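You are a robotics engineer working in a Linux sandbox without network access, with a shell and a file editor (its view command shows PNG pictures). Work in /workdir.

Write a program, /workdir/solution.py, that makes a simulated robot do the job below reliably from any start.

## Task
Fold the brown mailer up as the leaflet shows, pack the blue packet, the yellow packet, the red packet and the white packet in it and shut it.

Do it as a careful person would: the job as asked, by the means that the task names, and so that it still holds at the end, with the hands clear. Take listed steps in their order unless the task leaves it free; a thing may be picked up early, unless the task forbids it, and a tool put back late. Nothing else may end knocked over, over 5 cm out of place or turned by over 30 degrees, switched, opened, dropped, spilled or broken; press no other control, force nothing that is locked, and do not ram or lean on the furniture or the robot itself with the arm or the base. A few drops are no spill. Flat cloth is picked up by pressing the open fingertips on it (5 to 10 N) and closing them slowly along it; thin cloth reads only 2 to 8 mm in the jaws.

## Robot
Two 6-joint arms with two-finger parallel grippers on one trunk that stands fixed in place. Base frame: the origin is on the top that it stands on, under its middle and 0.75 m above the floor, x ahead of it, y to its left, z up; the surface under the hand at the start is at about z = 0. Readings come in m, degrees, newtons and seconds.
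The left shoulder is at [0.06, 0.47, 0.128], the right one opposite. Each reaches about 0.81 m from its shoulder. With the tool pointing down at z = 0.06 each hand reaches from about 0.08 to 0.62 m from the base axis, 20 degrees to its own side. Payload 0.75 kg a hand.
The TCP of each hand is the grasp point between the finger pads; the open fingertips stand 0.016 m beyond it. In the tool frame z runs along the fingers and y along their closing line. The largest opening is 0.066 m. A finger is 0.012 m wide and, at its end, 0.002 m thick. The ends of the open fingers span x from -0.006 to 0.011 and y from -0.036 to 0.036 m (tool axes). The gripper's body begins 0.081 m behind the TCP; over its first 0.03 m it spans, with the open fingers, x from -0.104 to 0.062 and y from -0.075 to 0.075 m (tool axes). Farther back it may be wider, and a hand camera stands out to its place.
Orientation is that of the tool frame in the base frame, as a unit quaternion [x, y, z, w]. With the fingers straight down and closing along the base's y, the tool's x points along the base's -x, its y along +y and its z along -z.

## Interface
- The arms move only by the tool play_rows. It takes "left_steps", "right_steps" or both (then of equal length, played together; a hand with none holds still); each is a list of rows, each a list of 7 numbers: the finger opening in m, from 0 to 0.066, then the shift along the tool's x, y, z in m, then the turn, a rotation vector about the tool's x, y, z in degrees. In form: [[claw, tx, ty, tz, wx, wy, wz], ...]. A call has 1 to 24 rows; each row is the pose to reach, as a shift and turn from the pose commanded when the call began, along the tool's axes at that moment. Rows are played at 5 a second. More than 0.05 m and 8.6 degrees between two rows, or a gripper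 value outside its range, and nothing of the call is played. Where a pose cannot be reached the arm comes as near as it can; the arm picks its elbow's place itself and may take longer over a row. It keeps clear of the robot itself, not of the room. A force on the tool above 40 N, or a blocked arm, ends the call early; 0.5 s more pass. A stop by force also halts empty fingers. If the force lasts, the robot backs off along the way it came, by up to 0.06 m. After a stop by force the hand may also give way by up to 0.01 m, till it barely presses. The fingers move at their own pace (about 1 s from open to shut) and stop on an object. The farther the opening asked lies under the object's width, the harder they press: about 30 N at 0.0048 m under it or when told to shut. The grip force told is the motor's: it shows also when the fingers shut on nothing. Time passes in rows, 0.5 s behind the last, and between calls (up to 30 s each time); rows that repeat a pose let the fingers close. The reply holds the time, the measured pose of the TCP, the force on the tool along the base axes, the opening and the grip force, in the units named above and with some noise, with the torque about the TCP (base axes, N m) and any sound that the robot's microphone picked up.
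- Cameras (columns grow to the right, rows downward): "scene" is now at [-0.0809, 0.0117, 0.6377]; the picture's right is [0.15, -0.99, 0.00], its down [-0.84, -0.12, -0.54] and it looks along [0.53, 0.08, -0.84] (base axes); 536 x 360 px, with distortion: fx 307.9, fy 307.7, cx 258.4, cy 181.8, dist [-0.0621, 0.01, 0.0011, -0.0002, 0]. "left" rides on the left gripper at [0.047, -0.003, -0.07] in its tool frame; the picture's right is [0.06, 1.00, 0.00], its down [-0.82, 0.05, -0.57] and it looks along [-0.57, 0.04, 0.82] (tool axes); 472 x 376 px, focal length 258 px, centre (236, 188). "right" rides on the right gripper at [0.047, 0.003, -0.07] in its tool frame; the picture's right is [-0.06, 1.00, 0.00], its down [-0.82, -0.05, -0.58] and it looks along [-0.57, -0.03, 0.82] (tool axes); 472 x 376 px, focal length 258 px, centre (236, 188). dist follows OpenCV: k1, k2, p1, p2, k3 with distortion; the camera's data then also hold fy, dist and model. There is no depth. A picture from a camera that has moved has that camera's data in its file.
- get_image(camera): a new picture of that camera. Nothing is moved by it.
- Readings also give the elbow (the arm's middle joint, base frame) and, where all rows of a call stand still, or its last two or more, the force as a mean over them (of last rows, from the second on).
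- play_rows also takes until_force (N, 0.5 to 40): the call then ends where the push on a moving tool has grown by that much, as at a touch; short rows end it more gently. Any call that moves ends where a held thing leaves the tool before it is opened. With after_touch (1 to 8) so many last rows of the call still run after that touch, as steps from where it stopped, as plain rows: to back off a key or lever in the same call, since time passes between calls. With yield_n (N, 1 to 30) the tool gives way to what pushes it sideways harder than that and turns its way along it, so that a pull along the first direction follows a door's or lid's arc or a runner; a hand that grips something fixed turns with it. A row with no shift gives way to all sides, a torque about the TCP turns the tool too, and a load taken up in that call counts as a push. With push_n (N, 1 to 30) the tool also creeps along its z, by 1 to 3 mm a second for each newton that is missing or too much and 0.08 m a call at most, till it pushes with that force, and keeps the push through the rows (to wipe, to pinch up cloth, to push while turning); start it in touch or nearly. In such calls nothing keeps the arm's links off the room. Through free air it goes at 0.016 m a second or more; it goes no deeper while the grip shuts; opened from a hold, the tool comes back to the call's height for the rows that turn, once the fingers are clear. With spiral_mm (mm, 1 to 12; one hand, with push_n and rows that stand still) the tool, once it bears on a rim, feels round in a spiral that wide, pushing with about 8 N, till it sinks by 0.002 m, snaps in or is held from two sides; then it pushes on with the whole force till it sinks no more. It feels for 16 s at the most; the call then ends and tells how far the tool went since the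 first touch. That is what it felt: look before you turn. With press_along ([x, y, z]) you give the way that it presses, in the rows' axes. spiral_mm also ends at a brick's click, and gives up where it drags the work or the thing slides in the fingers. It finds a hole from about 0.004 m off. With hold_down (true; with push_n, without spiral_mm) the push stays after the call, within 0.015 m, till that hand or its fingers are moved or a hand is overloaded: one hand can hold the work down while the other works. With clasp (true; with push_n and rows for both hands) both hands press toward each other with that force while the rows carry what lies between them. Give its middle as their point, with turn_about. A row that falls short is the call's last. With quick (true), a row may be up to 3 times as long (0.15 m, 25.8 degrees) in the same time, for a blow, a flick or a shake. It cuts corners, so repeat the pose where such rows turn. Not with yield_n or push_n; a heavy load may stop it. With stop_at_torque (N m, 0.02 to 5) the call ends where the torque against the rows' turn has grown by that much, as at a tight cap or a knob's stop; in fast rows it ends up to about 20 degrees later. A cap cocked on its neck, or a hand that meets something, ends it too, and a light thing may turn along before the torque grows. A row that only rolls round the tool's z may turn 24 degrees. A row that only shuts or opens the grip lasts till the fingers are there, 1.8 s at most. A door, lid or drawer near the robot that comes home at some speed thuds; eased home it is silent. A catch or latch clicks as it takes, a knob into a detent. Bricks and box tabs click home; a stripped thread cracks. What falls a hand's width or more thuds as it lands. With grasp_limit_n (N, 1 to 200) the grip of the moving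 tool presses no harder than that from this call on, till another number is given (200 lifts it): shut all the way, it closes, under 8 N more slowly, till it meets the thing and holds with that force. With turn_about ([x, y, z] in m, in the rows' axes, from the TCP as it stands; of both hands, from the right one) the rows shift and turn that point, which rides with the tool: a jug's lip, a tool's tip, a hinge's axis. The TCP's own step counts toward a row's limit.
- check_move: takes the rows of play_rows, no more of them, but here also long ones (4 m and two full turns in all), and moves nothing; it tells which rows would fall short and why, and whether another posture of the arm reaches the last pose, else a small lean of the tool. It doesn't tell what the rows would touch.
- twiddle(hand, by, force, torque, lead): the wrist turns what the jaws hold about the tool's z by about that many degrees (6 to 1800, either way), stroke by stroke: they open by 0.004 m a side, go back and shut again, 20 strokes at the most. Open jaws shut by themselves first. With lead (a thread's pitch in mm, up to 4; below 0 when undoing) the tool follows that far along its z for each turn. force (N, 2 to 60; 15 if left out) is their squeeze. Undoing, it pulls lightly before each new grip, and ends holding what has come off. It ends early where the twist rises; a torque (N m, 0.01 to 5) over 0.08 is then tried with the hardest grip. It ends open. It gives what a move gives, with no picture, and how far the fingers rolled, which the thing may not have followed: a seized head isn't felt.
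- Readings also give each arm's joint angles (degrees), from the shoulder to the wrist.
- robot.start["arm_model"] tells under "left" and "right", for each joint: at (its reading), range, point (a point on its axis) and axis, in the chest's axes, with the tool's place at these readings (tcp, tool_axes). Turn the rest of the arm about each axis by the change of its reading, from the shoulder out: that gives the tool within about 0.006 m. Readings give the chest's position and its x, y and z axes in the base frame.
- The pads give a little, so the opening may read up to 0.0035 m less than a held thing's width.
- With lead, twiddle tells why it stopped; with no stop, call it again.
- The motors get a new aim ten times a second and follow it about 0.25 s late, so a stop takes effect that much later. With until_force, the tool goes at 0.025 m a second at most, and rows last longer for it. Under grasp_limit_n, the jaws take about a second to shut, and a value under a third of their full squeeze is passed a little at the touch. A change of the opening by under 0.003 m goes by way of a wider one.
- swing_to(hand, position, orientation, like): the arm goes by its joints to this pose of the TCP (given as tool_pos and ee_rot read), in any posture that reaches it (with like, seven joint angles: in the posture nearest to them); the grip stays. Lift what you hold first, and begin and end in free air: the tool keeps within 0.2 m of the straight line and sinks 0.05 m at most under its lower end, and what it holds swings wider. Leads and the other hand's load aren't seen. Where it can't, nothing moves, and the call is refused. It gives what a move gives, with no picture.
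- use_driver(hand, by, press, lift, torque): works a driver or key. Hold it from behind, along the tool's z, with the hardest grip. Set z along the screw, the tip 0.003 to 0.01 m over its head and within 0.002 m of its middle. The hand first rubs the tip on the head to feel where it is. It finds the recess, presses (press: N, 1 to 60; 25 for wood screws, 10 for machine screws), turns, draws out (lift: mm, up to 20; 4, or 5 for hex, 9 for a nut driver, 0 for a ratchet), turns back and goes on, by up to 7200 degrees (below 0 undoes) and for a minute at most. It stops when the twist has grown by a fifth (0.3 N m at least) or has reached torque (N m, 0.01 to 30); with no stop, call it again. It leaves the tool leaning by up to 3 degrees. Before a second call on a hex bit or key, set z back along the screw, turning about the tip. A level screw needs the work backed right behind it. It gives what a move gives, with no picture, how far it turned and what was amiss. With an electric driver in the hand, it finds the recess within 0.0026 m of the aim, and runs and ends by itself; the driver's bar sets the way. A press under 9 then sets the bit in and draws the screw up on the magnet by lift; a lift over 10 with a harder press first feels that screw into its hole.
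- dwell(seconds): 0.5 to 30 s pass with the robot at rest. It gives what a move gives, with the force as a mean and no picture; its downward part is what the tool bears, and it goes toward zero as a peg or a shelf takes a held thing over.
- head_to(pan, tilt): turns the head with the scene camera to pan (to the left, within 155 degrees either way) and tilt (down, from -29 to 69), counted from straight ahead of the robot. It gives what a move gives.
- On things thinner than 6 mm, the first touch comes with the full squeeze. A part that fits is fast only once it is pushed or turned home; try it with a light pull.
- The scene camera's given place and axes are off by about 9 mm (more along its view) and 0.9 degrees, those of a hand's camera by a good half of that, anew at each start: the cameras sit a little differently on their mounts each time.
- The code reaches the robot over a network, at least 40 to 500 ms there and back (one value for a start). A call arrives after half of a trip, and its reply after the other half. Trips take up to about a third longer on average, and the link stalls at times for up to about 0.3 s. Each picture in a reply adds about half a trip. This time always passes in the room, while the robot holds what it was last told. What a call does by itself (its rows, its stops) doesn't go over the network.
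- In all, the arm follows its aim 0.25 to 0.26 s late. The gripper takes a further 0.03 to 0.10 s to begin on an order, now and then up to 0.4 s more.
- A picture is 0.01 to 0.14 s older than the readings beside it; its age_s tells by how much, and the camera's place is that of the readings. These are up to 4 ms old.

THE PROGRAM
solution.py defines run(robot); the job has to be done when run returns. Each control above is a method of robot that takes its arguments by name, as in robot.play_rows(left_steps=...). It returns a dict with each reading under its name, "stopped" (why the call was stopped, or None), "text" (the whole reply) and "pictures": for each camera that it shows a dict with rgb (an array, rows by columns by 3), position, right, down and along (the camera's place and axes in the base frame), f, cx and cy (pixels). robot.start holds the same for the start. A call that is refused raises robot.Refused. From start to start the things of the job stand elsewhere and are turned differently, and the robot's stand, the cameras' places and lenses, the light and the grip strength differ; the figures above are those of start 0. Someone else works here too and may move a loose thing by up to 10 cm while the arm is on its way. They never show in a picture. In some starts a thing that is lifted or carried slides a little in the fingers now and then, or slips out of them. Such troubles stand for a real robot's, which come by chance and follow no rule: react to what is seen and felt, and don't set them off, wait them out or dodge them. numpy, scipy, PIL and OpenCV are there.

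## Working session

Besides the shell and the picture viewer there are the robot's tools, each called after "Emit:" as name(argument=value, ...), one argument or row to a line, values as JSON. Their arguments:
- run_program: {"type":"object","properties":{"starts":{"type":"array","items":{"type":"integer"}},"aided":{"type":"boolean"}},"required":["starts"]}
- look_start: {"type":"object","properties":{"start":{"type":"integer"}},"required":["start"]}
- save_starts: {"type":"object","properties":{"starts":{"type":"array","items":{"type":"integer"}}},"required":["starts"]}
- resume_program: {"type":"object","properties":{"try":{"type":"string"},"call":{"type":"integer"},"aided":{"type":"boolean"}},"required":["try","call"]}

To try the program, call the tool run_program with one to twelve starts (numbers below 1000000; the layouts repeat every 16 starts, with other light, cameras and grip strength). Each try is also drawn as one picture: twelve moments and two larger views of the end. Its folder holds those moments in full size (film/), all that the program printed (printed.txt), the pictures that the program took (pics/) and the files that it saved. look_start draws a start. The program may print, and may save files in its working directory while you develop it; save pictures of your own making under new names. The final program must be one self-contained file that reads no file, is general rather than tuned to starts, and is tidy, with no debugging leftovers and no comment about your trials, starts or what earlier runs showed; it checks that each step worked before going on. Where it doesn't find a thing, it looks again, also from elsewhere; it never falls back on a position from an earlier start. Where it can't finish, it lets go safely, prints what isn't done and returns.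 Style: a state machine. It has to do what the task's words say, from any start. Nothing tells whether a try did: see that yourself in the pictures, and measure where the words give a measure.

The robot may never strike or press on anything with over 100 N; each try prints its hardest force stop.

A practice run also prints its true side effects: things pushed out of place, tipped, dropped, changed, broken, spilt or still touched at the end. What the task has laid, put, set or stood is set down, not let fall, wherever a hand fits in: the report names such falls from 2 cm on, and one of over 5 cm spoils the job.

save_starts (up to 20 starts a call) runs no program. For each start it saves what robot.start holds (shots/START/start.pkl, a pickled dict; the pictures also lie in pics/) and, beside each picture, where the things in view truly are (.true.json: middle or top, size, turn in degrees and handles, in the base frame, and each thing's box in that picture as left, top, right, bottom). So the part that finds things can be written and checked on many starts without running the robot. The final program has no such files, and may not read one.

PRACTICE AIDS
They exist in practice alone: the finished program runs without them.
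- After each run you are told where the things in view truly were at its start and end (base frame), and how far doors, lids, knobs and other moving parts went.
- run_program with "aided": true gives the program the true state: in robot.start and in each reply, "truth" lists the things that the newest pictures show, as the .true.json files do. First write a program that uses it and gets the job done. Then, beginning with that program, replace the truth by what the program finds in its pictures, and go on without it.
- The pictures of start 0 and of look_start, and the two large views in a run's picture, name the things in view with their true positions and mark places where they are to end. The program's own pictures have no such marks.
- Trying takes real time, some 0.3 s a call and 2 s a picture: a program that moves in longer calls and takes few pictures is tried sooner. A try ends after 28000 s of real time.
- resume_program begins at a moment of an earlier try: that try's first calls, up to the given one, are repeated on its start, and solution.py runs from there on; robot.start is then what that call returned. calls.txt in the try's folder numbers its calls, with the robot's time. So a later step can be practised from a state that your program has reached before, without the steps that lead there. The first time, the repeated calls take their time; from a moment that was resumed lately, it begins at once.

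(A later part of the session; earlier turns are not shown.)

View /workdir/v/m.png

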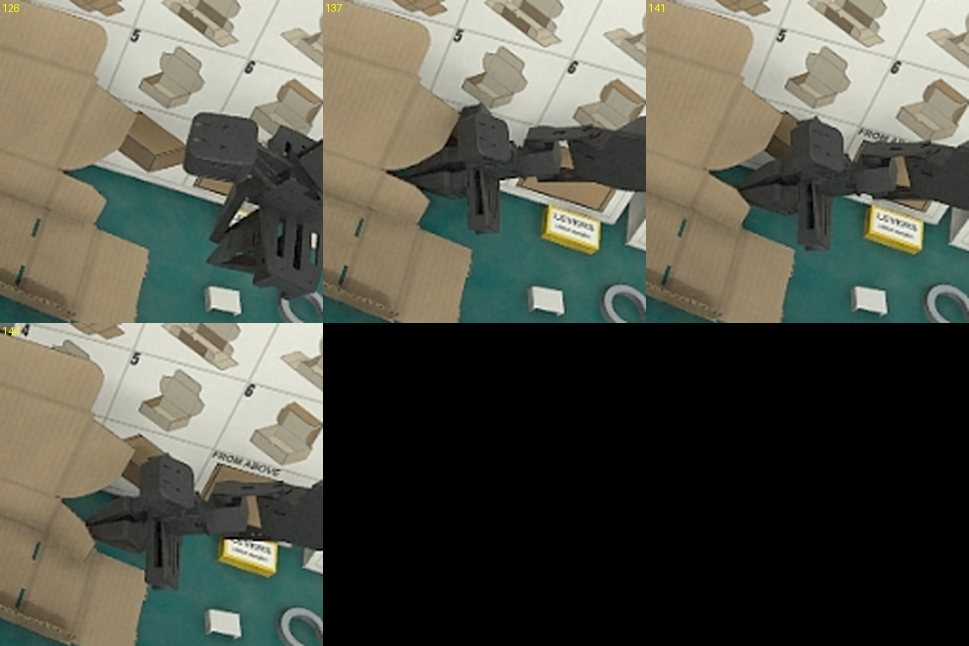

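```bash
cd /workdir && wc src/*.py
```

```text
  299  1510 11961 src/a_arm.py
   42   291  2074 src/b_model.py
  221  1446 11269 src/bb_view.py
   81   468  3455 src/c_moves.py
  194  1230  8631 src/d_fold.py
   25   104   862 src/e_pack.py
   74   558  4347 src/y_dev.py
  936  5607 42599 total
```

```bash
cd /workdir && cat src/a_arm.py
```

```text
import itertools
from collections import namedtuple

import cv2
import numpy as np
from scipy.optimize import least_squares
from scipy.spatial.transform import Rotation

# ---------------------------------------------------------------- geometry
# Lengths are in mm and angles in degrees; a frame is a 4 x 4 matrix.

HANDS = ('left', 'right')
X, Y, Z = np.eye(3)


def sin(a):
    return np.sin(np.radians(a))


def cos(a):
    return np.cos(np.radians(a))


def heading(v):
    return float(np.degrees(np.arctan2(v[1], v[0])))


def wrap(a, period=360):
    return (a + period / 2) % period - period / 2


def unit(v):
    return v / (np.linalg.norm(v, axis=-1, keepdims=True) + 1e-12)


def frame(shift=(0, 0, 0), turn=(0, 0, 0)):
    T = np.eye(4)
    T[:3, :3] = cv2.Rodrigues(np.radians(np.array(turn, float)))[0]
    T[:3, 3] = shift
    return T


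def rot(axis, angle):
    return frame(turn=axis * angle)


def flat(x, y, yaw):
    return frame((x, y, 0), Z * yaw)


def inv(T):
    return np.linalg.inv(T)


def at(T, points):
    return np.asarray(points, float) @ T[:3, :3].T + T[:3, 3]


def turn_of(T):
    return Rotation.from_matrix(T[:3, :3]).as_rotvec(degrees=True)


def blend(A, B, t):
    T = A @ frame(turn=turn_of(inv(A) @ B) * t)
    T[:3, 3] = A[:3, 3] + (B[:3, 3] - A[:3, 3]) * t
    return T


# ---------------------------------------------------------------- arms

UPPER_ARM, FOREARM, WRIST_TO_TIP, TCP_TO_TIP, ELBOW_CRANK = 305.9, 300.0, 215.7, 16.0, 11.22
SHOULDER = {'left': np.array([60, 470, 128.]), 'right': np.array([60, -470, 128.])}
MIRROR = {'left': np.array([-1, 1, 1, -1, 1, -1]), 'right': np.ones(6)}
STIFFNESS = np.array([1150, 5000, 4500, 1300, 1800, 400.])  # N mm per degree
OPEN, SHUT = 66.0, 1.0

# A pose is that of the point midway between the fingertips; push is the force to exert there.
Step = namedtuple('Step', 'pose gap push', defaults=(None, (0, 0, 0)))


def links(hand, q):
    """Frames after each joint; the last one is that of the fingertips."""
    waist = frame(SHOULDER[hand], Z * q[0])
    upper = waist @ rot(Y, q[1] + ELBOW_CRANK)
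    fore = upper @ frame(Z * UPPER_ARM, Y * (q[2] - ELBOW_CRANK - 90))
    roll = fore @ frame(X * FOREARM, X * q[3])
    pitch = roll @ rot(Y, q[4])
    return waist, upper, fore, roll, pitch, pitch @ frame(X * WRIST_TO_TIP, X * q[5]) @ rot(Y, 90)


def forward(hand, q):
    return links(hand, q)[-1]


def inverse(hand, T):
    """Joint angles for a pose, elbow up and wrist bent down; None beyond reach."""
    w = at(T, -Z * WRIST_TO_TIP) - SHOULDER[hand]
    a, b, d = UPPER_ARM, FOREARM, np.linalg.norm(w)
    if d > a + b - 0.5:
        return None
    lean = np.arctan2(np.hypot(w[0], w[1]), w[2]) - np.arccos((a * a + d * d - b * b) / (2 * a * d))
    shoulder = np.degrees(lean) - ELBOW_CRANK
    elbow = 180 + ELBOW_CRANK - np.degrees(np.arccos((a * a + b * b - d * d) / (2 * a * b)))
    W = (rot(Z, heading(w)) @ rot(Y, shoulder + elbow - 90)).T @ T @ rot(Y, -90)
    wrist = np.arctan2(W[1, 0], -W[2, 0]), np.arccos(np.clip(W[0, 0], -1, 1)), np.arctan2(W[0, 1], W[0, 2])
    return np.array([heading(w), shoulder, elbow, *np.degrees(wrist)])


def joint_axes(hand, q):
    """Each joint's axis, and the fingertips' velocity per radian of it."""
    frames = links(hand, q)
    axes = np.array([F[:3, k] for F, k in zip(frames, (2, 1, 1, 0, 1, 2))])
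    return axes, np.cross(axes, frames[-1][:3, 3] - [F[:3, 3] for F in frames])


def droop(hand, q, way):
    """How far each joint rests from its aim, by gravity and by friction against the way it moves."""
    axes, _ = joint_axes(hand, q)
    tool = axes @ np.cross(axes[5], -Z)
    upper, fore = sin(q[1] + ELBOW_CRANK), cos(q[1] + q[2] - 90)
    rising = np.array([-.14, -.78 + .28 * upper + .87 * fore, -.49 + .58 * fore + .05 * tool[2],
                       -.18 + .51 * tool[3], -.23 + .17 * tool[4], -.24])
    falling = np.array([.14, .27 + 1.45 * upper + .8 * fore + .29 * tool[1], .03 + .98 * fore + .09 * tool[2],
                        .18 + .51 * tool[3], .23 + .17 * tool[4], .24])
    return (rising + falling) / 2 + way * (rising - falling) / 2


def rows_between(A, B, stride, twist):
    change = inv(A) @ B
    return int(max(np.linalg.norm(change[:3, 3]) / stride, np.linalg.norm(turn_of(change)) / twist)) + 1


class Trouble(Exception):
    """A step did not work out."""


class Arm:
    """One arm: its calibration, where it is, and the pose that the robot was last told."""

    def __init__(self, hand, reply):
        self.hand = hand
        self.offsets, self.shift, self.mount_error = np.zeros(6), np.zeros(3), np.zeros(6)
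        self.read(reply)
        self.gap = min(self.width + 0.1, OPEN)
        self.mount = inv(self.reported) @ camera_frame(reply['pictures'][hand])
        self.resync()

    def read(self, reply):
        h = self.hand
        self.reported = frame(1000 * np.array(reply[h + '_tool_pos']),
                              Rotation.from_quat(reply[h + '_ee_rot']).as_rotvec(degrees=True)) @ frame(Z * TCP_TO_TIP)
        self.q = np.delete(reply[h + '_joint angles'], 2) * MIRROR[h]
        rest = self.reported[:3, 3] - forward(h, self.q)[:3, 3]
        self.q += np.degrees(np.linalg.pinv(joint_axes(h, self.q)[1].T) @ rest)
        self.force = np.array(reply.get(h + '_mean force', reply[h + '_force']))
        self.width = 1000 * reply[h + '_grip_width']

    def resync(self):
        self.told, self.way = self.reported, np.zeros(6)
        self.goal, self.goal_q, self.push = self.pose, self.q.copy(), np.zeros(3)

    def true_pose(self, q):
        return frame(self.shift) @ forward(self.hand, q + self.offsets)

    def joints_for(self, pose):
        q = inverse(self.hand, frame(-self.shift) @ pose)
        return None if q is None else q - self.offsets

    def reaches(self, pose):
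        q = self.joints_for(pose)
        return q is not None and np.all(q > [-170, -100, 32, -170, 12, -168]) and np.all(q < [170, 67, 168, 170, 122, 168])

    @property
    def pose(self):
        return self.true_pose(self.q)

    @property
    def tip(self):
        return self.pose[:3, 3]

    @property
    def camera(self):
        return self.pose @ self.mount @ frame(self.mount_error[:3], self.mount_error[3:])

    def calibrate(self, values):
        self.offsets, self.shift, self.mount_error = values[:6], values[6:9], values[9:]
        self.goal = self.true_pose(self.goal_q)

    def way_to(self, pose):
        """Poses on a straight line to the given one that turn the way the wrist can."""
        q = self.joints_for(pose)
        if q is None:
            raise Trouble(f'the {self.hand} hand cannot reach {np.round(pose[:3, 3])}')
        leans, rolls = [], []
        for T, joints in ((self.goal, self.goal_q), (pose, q)):
            leans.append(unit(np.cross(T[:3, 2], Z)) * np.degrees(np.arccos(np.clip(-T[2, 2], -1, 1))))
            near = joints[0] - joints[3] - joints[5]
            rolls.append(near + wrap(heading(-(frame(turn=-leans[-1]) @ T)[:3, 0]) - near))
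        return [frame(point, tilt) @ lean(roll, 0) for point, tilt, roll in
                zip(*(np.linspace(*ends, 4)[1:] for ends in ((self.goal[:3, 3], pose[:3, 3]), leans, rolls)))]

    def subdivide(self, steps, stride, twist):
        """The path through the steps, cut into rows."""
        rows, last = [], Step(self.goal, self.gap, self.push)
        for step in steps:
            step = step if isinstance(step, Step) else Step(step)
            step = Step(last.pose if step.pose is None else step.pose,
                        last.gap if step.gap is None else step.gap, np.array(step.push, float))
            n = max(rows_between(last.pose, step.pose, stride, twist),
                    abs(step.gap - last.gap) / 14, np.linalg.norm(step.push - last.push) / 8)
            for t in np.linspace(0, 1, int(np.ceil(n)) + 1)[1:]:
                rows.append(Step(blend(last.pose, step.pose, t), last.gap + (step.gap - last.gap) * t,
                                 last.push + (step.push - last.push) * t))
            last = step
        return rows

    def aim(self, step):
        """The pose to tell the robot so that the fingertips truly get to the step."""
        q = self.joints_for(step.pose)
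        if q is None:
            raise Trouble(f'the {self.hand} hand cannot reach {np.round(step.pose[:3, 3])}')
        self.way = np.clip(self.way + (q - self.goal_q) / 0.1, -1, 1)
        self.goal, self.gap, self.push, self.goal_q = *step, q
        strain = joint_axes(self.hand, q)[1] @ step.push / STIFFNESS
        return forward(self.hand, q - droop(self.hand, q, self.way) + strain)

    def row(self, aim, gap):
        tcp = frame(-Z * TCP_TO_TIP)
        change = inv(self.told @ tcp) @ aim @ tcp
        return [float(v) for v in (np.clip(gap, 0, OPEN) / 1000, *change[:3, 3] / 1000, *turn_of(change))]


def camera_frame(picture):
    T = frame(1000 * np.array(picture['position']))
    T[:3, :3] = Rotation.from_matrix(np.column_stack([picture[k] for k in ('right', 'down', 'along')])).as_matrix()
    return T


class Rig:
    """The robot, driven in true fingertip poses."""

    def __init__(self, robot):
        self.robot = robot
        self.left, self.right = (Arm(h, robot.start) for h in HANDS)
        self.arms = {'left': self.left, 'right': self.right}
        self.head_error = np.zeros(6)
        self.heard = ''

    def take(self, reply):
        for arm in self.arms.values():
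            arm.read(reply)
        self.heard += reply['text']

    def swing(self, arm, pose):
        """Goes to the pose by the joints, which also ends any doubt about what the robot was told."""
        arm.told = arm.aim(Step(pose, arm.gap, np.zeros(3)))
        self.take(self.robot.swing_to(hand=arm.hand, position=(at(arm.told, -Z * TCP_TO_TIP) / 1000).tolist(),
                                      orientation=Rotation.from_matrix(arm.told[:3, :3]).as_quat().tolist()))

    def move(self, arm, *steps, **options):
        return self.play({arm: steps}, **options)

    def play(self, paths, speed=130, twist=6.0, **options):
        """Moves the arms along their paths together."""
        steps = [arm.subdivide(path, speed / 5, twist) for arm, path in paths.items()]
        rows, last = [], [arm.told for arm in paths]
        for k in range(max(map(len, steps))):
            now = [path[min(k, len(path) - 1)] for path in steps]
            aims = [arm.aim(step) for arm, step in zip(paths, now)]
            parts = max(rows_between(a, b, 46, 8.4) for a, b in zip(last, aims))
            rows += [[(blend(a, b, (i + 1) / parts), step.gap) for a, b, step in zip(last, aims, now)] for i in range(parts)]
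            last = aims
        for first in range(0, len(rows), 24):
            call = dict(zip(paths, zip(*rows[first:first + 24])))
            reply = self.robot.play_rows(**{arm.hand + '_steps': [arm.row(*r) for r in call[arm]] for arm in paths}, **options)
            self.take(reply)
            for arm in paths:
                arm.told = call[arm][-1][0]
            if reply['stopped'] or 'out of reach' in reply['text']:
                for arm in paths:
                    arm.resync()
                raise Trouble(reply['stopped'] or 'a pose was out of reach')

    def look(self, camera):
        picture = self.robot.get_image(camera=camera)['pictures'][camera]
        if camera == 'scene':
            return View(picture, camera_frame(picture) @ frame(self.head_error[:3], self.head_error[3:]))
        arm = self.arms[camera]
        return View(picture, arm.camera, arm)


def lean(azimuth, tilt, roll=0):
    """Fingers pointing down, then tilted toward the azimuth; with no roll they close along a level line."""
    return rot(Z, azimuth) @ rot(Y, 180 - tilt) @ rot(Z, roll)


def grip(point, turn, across=0):
    """The pose that has the point at the fingertips, so far along their closing line."""
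    return frame(point) @ turn @ frame((-3, -across, 0))
```

```bash
cd /workdir && cat src/b_model.py src/c_moves.py src/d_fold.py
```

```text
# ---------------------------------------------------------------- the mailer
# Its frame: origin under the middle of the floor, x to the right wall, y to the lid.
# side is 1 for its right and -1 for its left; end is 1 for its back and -1 for its front.

CARD = 3.0
Panel = namedtuple('Panel', 'parent pivot axis outline')


def mailer_panels():
    def both(half):
        return half + [(-x, y) for x, y in half[::-1]]

    panels = {
        'floor': Panel(None, None, None, both([(108, -66.5), (108, 66.5)])),
        'front': Panel('floor', -66.5 * Y, -X, both([(4, -119), (9, -123), (11, -129.3), (104, -129.3), (104, -66.5)])),
        'back': Panel('floor', 66.5 * Y, X, both([(104, 66.5), (104, 129.4)])),
        'lid': Panel('back', 129.4 * Y, X, both([(96.8, 129.4), (96.8, 259)])),
        'flap': Panel('lid', 259 * Y, X, both([(93, 259), (93, 298), (87.7, 310.7), (75, 316)]))}
    ear = [(104.7, 69.5), (167.5, 73), (167.5, 114), (143, 126), (104.7, 128)]
    for side in (1, -1):
        for name, parent, outline in (
                ('front ear', 'front', [(x, -y) for x, y in ear]), ('back ear', 'back', ear),
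                ('outer', 'floor', [(108, -67.5), (171, -67.5), (171, 67.5), (108, 67.5)]),
                ('top', ('outer', side), [(171, -64.2), (177.7, -64), (177.7, 64), (171, 64.2)]),
                ('inner', ('top', side), [(177.7, -64), (239, -61.3), (239, 61.3), (177.7, 64)]),
                ('wing', 'lid', [(96.8, 134), (114, 140), (132, 156), (152, 188), (152, 235), (96.8, 252.5)])):
            panels[name, side] = Panel(parent, side * outline[0][0] * X, -side * Y, [(side * x, y) for x, y in outline])
    return panels


PANELS = mailer_panels()


def panel_frames(box, angles):
    """For each panel, the frame that takes its points in the flat blank to where they are."""
    frames = {'floor': box}
    for name, panel in list(PANELS.items())[1:]:
        pivot = panel.pivot + Z * CARD / 2
        frames[name] = frames[panel.parent] @ frame(pivot, panel.axis * angles.get(name, 0)) @ frame(-pivot)
    return frames


# ---------------------------------------------------------------- plain moves

SPREAD_PLACE = flat(125, 195, -70)   # where the flat blank fits between the arms' feet and the leaflet
FRONT_PLACE = flat(250, 120, -81)    # where the right wrist can follow the front wall
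BOX_PLACE = flat(240, 70, -90)       # where both hands reach it
REST = {'left': grip((290, 430, 200), lean(-20, 0)), 'right': grip((260, -250, 200), lean(45, 0))}
SURVEY_POSES = {
    'left': [((240, 330, 170), -60, 0, 0), ((290, 280, 130), -130, 14, -30), ((330, 230, 150), 180, 12, -25),
             ((250, 150, 110), -60, 22, -45), ((230, 230, 140), 40, 14, 0), ((200, 300, 100), -10, 18, 0)],
    'right': [((230, -20, 170), 75, 22, 0), ((260, 50, 120), 105, 20, -35), ((190, 20, 90), 70, 5, -35),
              ((250, -10, 110), 45, 18, 45), ((220, 110, 110), 75, 35, 15)]}


def raised(pose, height):
    return frame(Z * height) @ pose


def above(pose, level):
    return raised(pose, max(level - pose[2, 3], 0))


def survey_arms(rig, survey, hands=HANDS):
    """Calibrates the arms by pictures of the flat blank from several sides."""
    for hand in hands:
        arm, views = rig.arms[hand], []
        for point, *turn in SURVEY_POSES[hand]:
            rig.move(arm, grip(point, lean(*turn)), speed=220, twist=8)
            views.append(rig.look(hand))
            if survey.add(views[-1], 60 if survey.count(arm) < 2 else 0) and survey.count(arm) < 4:
                survey.solve()
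        rig.move(arm, REST[hand], speed=220, twist=8)
    return survey.solve()


def feel_down(rig, arm, pose):
    """Lowers the fingertips until they bear on something; returns how far above the pose that is."""
    rig.move(arm, raised(pose, 1), speed=40)
    for depth in range(1, 11, 2):
        before = arm.tip[2]
        if arm.force[2] < 14:
            rig.move(arm, raised(pose, -depth))
        if before - arm.tip[2] < 1:
            return arm.tip[2] - pose[2, 3]
    raise Trouble('the fingertips found nothing to bear on')


def travel(rig, arm, pose, gap=None, level=0):
    """Goes up to the level and then straight to the pose."""
    if arm.goal[2, 3] < level - 1:
        rig.move(arm, above(arm.goal, level), speed=200)
    rig.move(arm, *[Step(p, gap) for p in arm.way_to(pose)], speed=220, twist=8)


def hover(rig, arm, pose, gap, level):
    """Goes up to the level, across, and down to just above the pose."""
    travel(rig, arm, above(pose, level), gap, level)
    rig.move(arm, raised(pose, 10), speed=200)


def press(rig, arm, pose, level=60, force=24):
    """Sets the shut fingertips down at the pose and leaves them pressing there."""
    hover(rig, arm, pose, SHUT, level)
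    feel_down(rig, arm, pose)
    for _ in range(5):
        if arm.force[2] > force - 3:
            return
        rig.move(arm, Step(None, None, arm.push - Z * min(force - arm.force[2], 12) * 0.8))


def withdraw(rig, arm, distance, gap=None):
    """Backs out along the fingers."""
    rig.move(arm, Step(None, gap), Step(None), arm.goal @ frame(-Z * distance))


def tool(side, point, azimuth, tilt, housing, across=0):
    """A pose at the mailer's right side or its mirror image: the fingers lean to the azimuth, and the gripper's
    large housing stands out toward the heading given for it."""
    mirror = 0 if side > 0 else 180
    return grip(np.multiply(point, (side, 1, 1)), lean(mirror + side * azimuth, tilt, side * (azimuth - housing)), side * across)


# ---------------------------------------------------------------- folding
# side is 1 for the mailer's right and -1 for its left; end is 1 for its back and -1 for its front.

SLOT, WALL_CREASE, EAR_CREASE, EAR = 101.4, 66.5, 104.7, 62.8


def crease_moment(angle, length):
    """N mm that a fresh crease puts up against being folded that far."""
    return 0.0167 * length * (min(angle, 15.5 + 0.447 * angle) + 9.7)


class FloorGrip:
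    """A hand that pinches the floor between the two slots on one side of it."""

    def __init__(self, rig, arm, box, side):
        self.rig, self.arm, self.box = rig, arm, box
        self.hold = frame((side * SLOT - 4, 0, CARD)) @ lean(0, 30) @ frame(-X * 8.4)
        hover(rig, arm, box @ self.hold, OPEN, 70)
        self.hold = raised(self.hold, feel_down(rig, arm, box @ self.hold))
        rig.move(arm, Step(box @ flat(18, 0, 0) @ self.hold, None, 5 * box[:3, 0] - 8 * Z), speed=30)
        rig.move(arm, Step(None, None, -8 * Z), *[Step(None, 38, -8 * Z)] * 4)
        self.hold = frame((side * SLOT + 4, 0, 0)) @ lean(0, 30) @ frame(-X * 8.4)
        self.hold[2, 3] = arm.tip[2]
        self.box = box @ flat(10, 0, 0)
        show(rig, 'pinch', arm)

    def slide(self, goal):
        self.rig.move(self.arm, *[raised(blend(self.box, goal, t) @ self.hold, 2) for t in np.linspace(0, 1, 6)], speed=80, twist=3)
        self.box = goal
        show(self.rig, 'slid', self.arm)

    def lift(self, height):
        return Step(raised(self.box @ self.hold, height))

    def bear(self, force=14):
        return Step(self.box @ self.hold, None, -Z * force)

    def release(self):
        self.rig.move(self.arm, self.lift(0), Step(None, 54), Step(None), Step(None), self.lift(40))


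def wall_frame(end, angle):
    return frame((0, end * WALL_CREASE, CARD / 2), Z * (90 - 90 * end)) @ rot(X, angle)


def ear_grip(box, end, angle, reach=12, load=1.0, down=0):
    """Holding the right ear of a wall that stands at the angle, from the right and above."""
    skew, bend = (np.interp(angle, (0, 45, 90, 145, 180), values) for values in ((0, 27, 33 - 5 * end, 25, 5), (55 - 5 * end, 38 - 7 * end, 0, -37, -50)))
    back, lever = np.array([end * cos(bend) * cos(skew), sin(skew), sin(bend) * cos(skew)]), 38
    across = unit(np.cross(back, Y))
    turn = np.eye(4)
    turn[:3, :3] = np.column_stack([np.cross(back, across), across, -back])
    wall = box @ wall_frame(end, angle)
    return Step(wall @ grip((end * EAR_CREASE, lever, 0) + reach * unit(back * (1, 0, 1)), turn), None,
                wall[:3, 2] * load * crease_moment(angle, 208) / lever - down * (wall[:3, 1] if angle > 90 else Z))


class FlapGrip:
    """A hand that holds the mailer by the top of its upright lid."""

    def __init__(self, rig, side, box, angle=90):
        self.rig, self.arm, self.side, self.box = rig, hand_at(rig, side), side, box
        self.hold = wall_frame(1, angle) @ rot(X, -90) @ tool(side, (35, 0, 226), 180, 35, 180)
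        travel(rig, self.arm, box @ self.hold @ frame(-Z * 70), OPEN, 280)
        rig.move(self.arm, box @ self.hold, Step(None, 0), Step(None), Step(None))
        show(rig, 'flap', self.arm)

    def lift(self, height):
        """Tips the mailer over the edge on this hand's side, so that the other side rises."""
        edge = self.side * 240 * X
        return Step(self.box @ frame(edge, Y * self.side * height / 6) @ frame(-edge) @ self.hold)

    def bear(self, force):
        return Step(self.box @ self.hold, None, -Z * force)

    def carry(self, goal):
        self.rig.move(self.arm, raised(self.box @ self.hold, 12), raised(goal @ self.hold, 12), goal @ self.hold, speed=90, twist=3)
        self.box = goal

    def release(self):
        clear = self.box @ self.hold @ frame(-Z * 55)
        self.rig.move(self.arm, Step(None, 40), Step(None), clear, frame(-90 * self.box[:3, 1]) @ clear)


def take_ear(rig, lifter, end, height, gap):
    arm, box, wait = rig.right, lifter.box, Step(None)

    def scoop(reach, z):
        return box @ grip((EAR_CREASE + reach, end * (WALL_CREASE + 34), z), lean(180, 35 + 5 * end, 90 * end), -end * gap / 2)

    low = 3 + height / 7
    hover(rig, arm, scoop(EAR + 10, low), gap, 60)
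    rig.play({lifter.arm: [lifter.lift(height)], arm: [scoop(EAR + 10, low)]}, speed=30); show(rig, 'lifted', arm)
    rig.move(arm, scoop(EAR - 14, low))


def grasp_ear(rig, box, end):
    rig.move(rig.right, ear_grip(box, end, 0, 40).pose, Step(None, 14), ear_grip(box, end, 0).pose, Step(None, 0), Step(None), Step(None), speed=60)
    show(rig, 'grasp', rig.right)


def roll_wall(rig, box, end, start, stop, **more):
    angles = np.linspace(start, stop, int(abs(stop - start) / 12) + 2)
    rig.move(rig.right, *[ear_grip(box, end, a, **more) for a in angles], twist=5)
    show(rig, 'roll', rig.right)


def let_ear_go(rig, box, end):
    roll_wall(rig, box, end, 140, 76, load=0)
    withdraw(rig, rig.right, 75, 24)


def hand_at(rig, side):
    return rig.right if side > 0 else rig.left


def hold_floor(rig, box, side, u=55):
    press(rig, hand_at(rig, side), box @ tool(side, (u, -6, CARD), 180, 25, -90), 110)


# Ear angle; the fingertips' distance from the ear's crease and from the floor; azimuth, tilt and housing.
EAR_SWEEP = {1: np.array([(-38, 46, 37, 186, 50, 204), (20, 42, 28, 186, 50, 196), (60, 42, 20, 183, 53, 196),
                          (100, 44, 16, 160, 22, 239), (170, 44, 14, 102, 23, 241)]),
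             -1: np.array([(-42, 46, 38, 182, 47, 180), (20, 42, 28, 194, 47, 180), (60, 42, 20, 196, 47, 180),
                           (100, 44, 16, 199, 33, 180), (170, 44, 14, 200, 26, 180)])}


def fold_ear(rig, box, side, end, wall):
    def stylus(angle):
        radius, height, *turn = (np.interp(angle, EAR_SWEEP[end][:, 0], values) for values in EAR_SWEEP[end].T[1:])
        reach = (EAR_CREASE, height, 0) + at(rot(Y, -angle), (radius, 0, -6))
        return box @ tool(side, at(wall_frame(1, wall), reach) * (1, end, 1), *turn)

    arm = hand_at(rig, side)
    start = stylus(EAR_SWEEP[end][0, 0])
    travel(rig, arm, start @ frame(-Z * 90), SHUT, 100)
    rig.move(arm, start, *[stylus(a) for a in np.linspace(0, 174, 12)]); show(rig, 'ear', arm)
    rig.move(arm, *[stylus(a) for a in (150, 125, 100, 85)], raised(stylus(80), 80))


def flap_finger(box, side, u, z, tilt, gap):
    """The hand at a side wall, placed by the tip of its upper finger."""
    return Step(box @ tool(side, (u, -4, z), 180, tilt, -90, -gap / 2), gap)


def flap_scoop(box, side, u, z, tilt):
    return box @ tool(side, (u, -4, z), 180, tilt, 90, -OPEN / 2)


def get_under_side(rig, lifter, side):
    arm = hand_at(rig, side)
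    outside, under = (flap_scoop(lifter.box, side, u, 8, 38) for u in (252, 222))
    hover(rig, arm, outside, OPEN, 110)
    rig.play({lifter.arm: [lifter.lift(27)], arm: [outside]}, speed=30); show(rig, 'lifted', arm)
    rig.move(arm, under)


def raise_side(rig, box, side):
    def stylus(angle):
        return flap_scoop(box, side, *(at(rot(Y, -angle), (114, 0, -8)) + (108, 0, 1.5))[::2], 38 - angle / 7)

    arm = hand_at(rig, side)
    rig.move(arm, *[stylus(a) for a in np.linspace(12, 98, 8)]); show(rig, 'raised', arm)
    rig.move(arm, *[stylus(a) for a in (80, 60, 38)], flap_scoop(box, side, 225, 100, 25))


def press_ears(rig, box, side):
    def rods(end, wall, height=0, force=0):
        _, v, z = at(wall_frame(1, wall), (0, 53, 50))
        pose = box @ tool(side, (EAR_CREASE + 2, end * v, z + height), 180, 62, 180) @ frame((-11, 0, 16))
        return Step(pose, SHUT if end else min(2 * v - 6, OPEN), -Z * force)

    arm = hand_at(rig, side)
    hover(rig, arm, rods(-1, 65, 5).pose, SHUT, 100)
    for end in (-1, 1):
        rig.move(arm, rods(end, 65, 10), *[rods(end, a) for a in (65, 75, 85)], rods(end, 78, 15), speed=70); show(rig, 'ear1', arm)
    rig.move(arm, rods(0, 72, 12), Step(None), Step(None), *[rods(0, a, 0, 3) for a in (72, 78, 84, 88)], speed=40); show(rig, 'ear2', arm)
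    rig.move(arm, rods(0, 92, 0, 12)); show(rig, 'ear3', arm)


ROLL_OVER = [(200, 65, 22, SHUT), (165, 97, 22, 20), (110, 110, 22, 45), (80, 100, 25, 55), (62, 72, 25, 55), (66, 45, 10, 46),
             (78, 32, 0, 33), (92, 27, 0, 19)]


def roll_side(rig, box, side):
    arm = hand_at(rig, side)
    travel(rig, arm, flap_finger(box, side, 225, 110, 22, SHUT).pose, SHUT, 110)
    rig.move(arm, flap_finger(box, side, 215, 65, 22, SHUT))
    for k, p in enumerate(ROLL_OVER):
        rig.move(arm, flap_finger(box, side, *p), speed=80, twist=4)
        if k in (3, 4, 5, 7): rig.look('scene')
        if k > 1: show(rig, 'side', arm)
```

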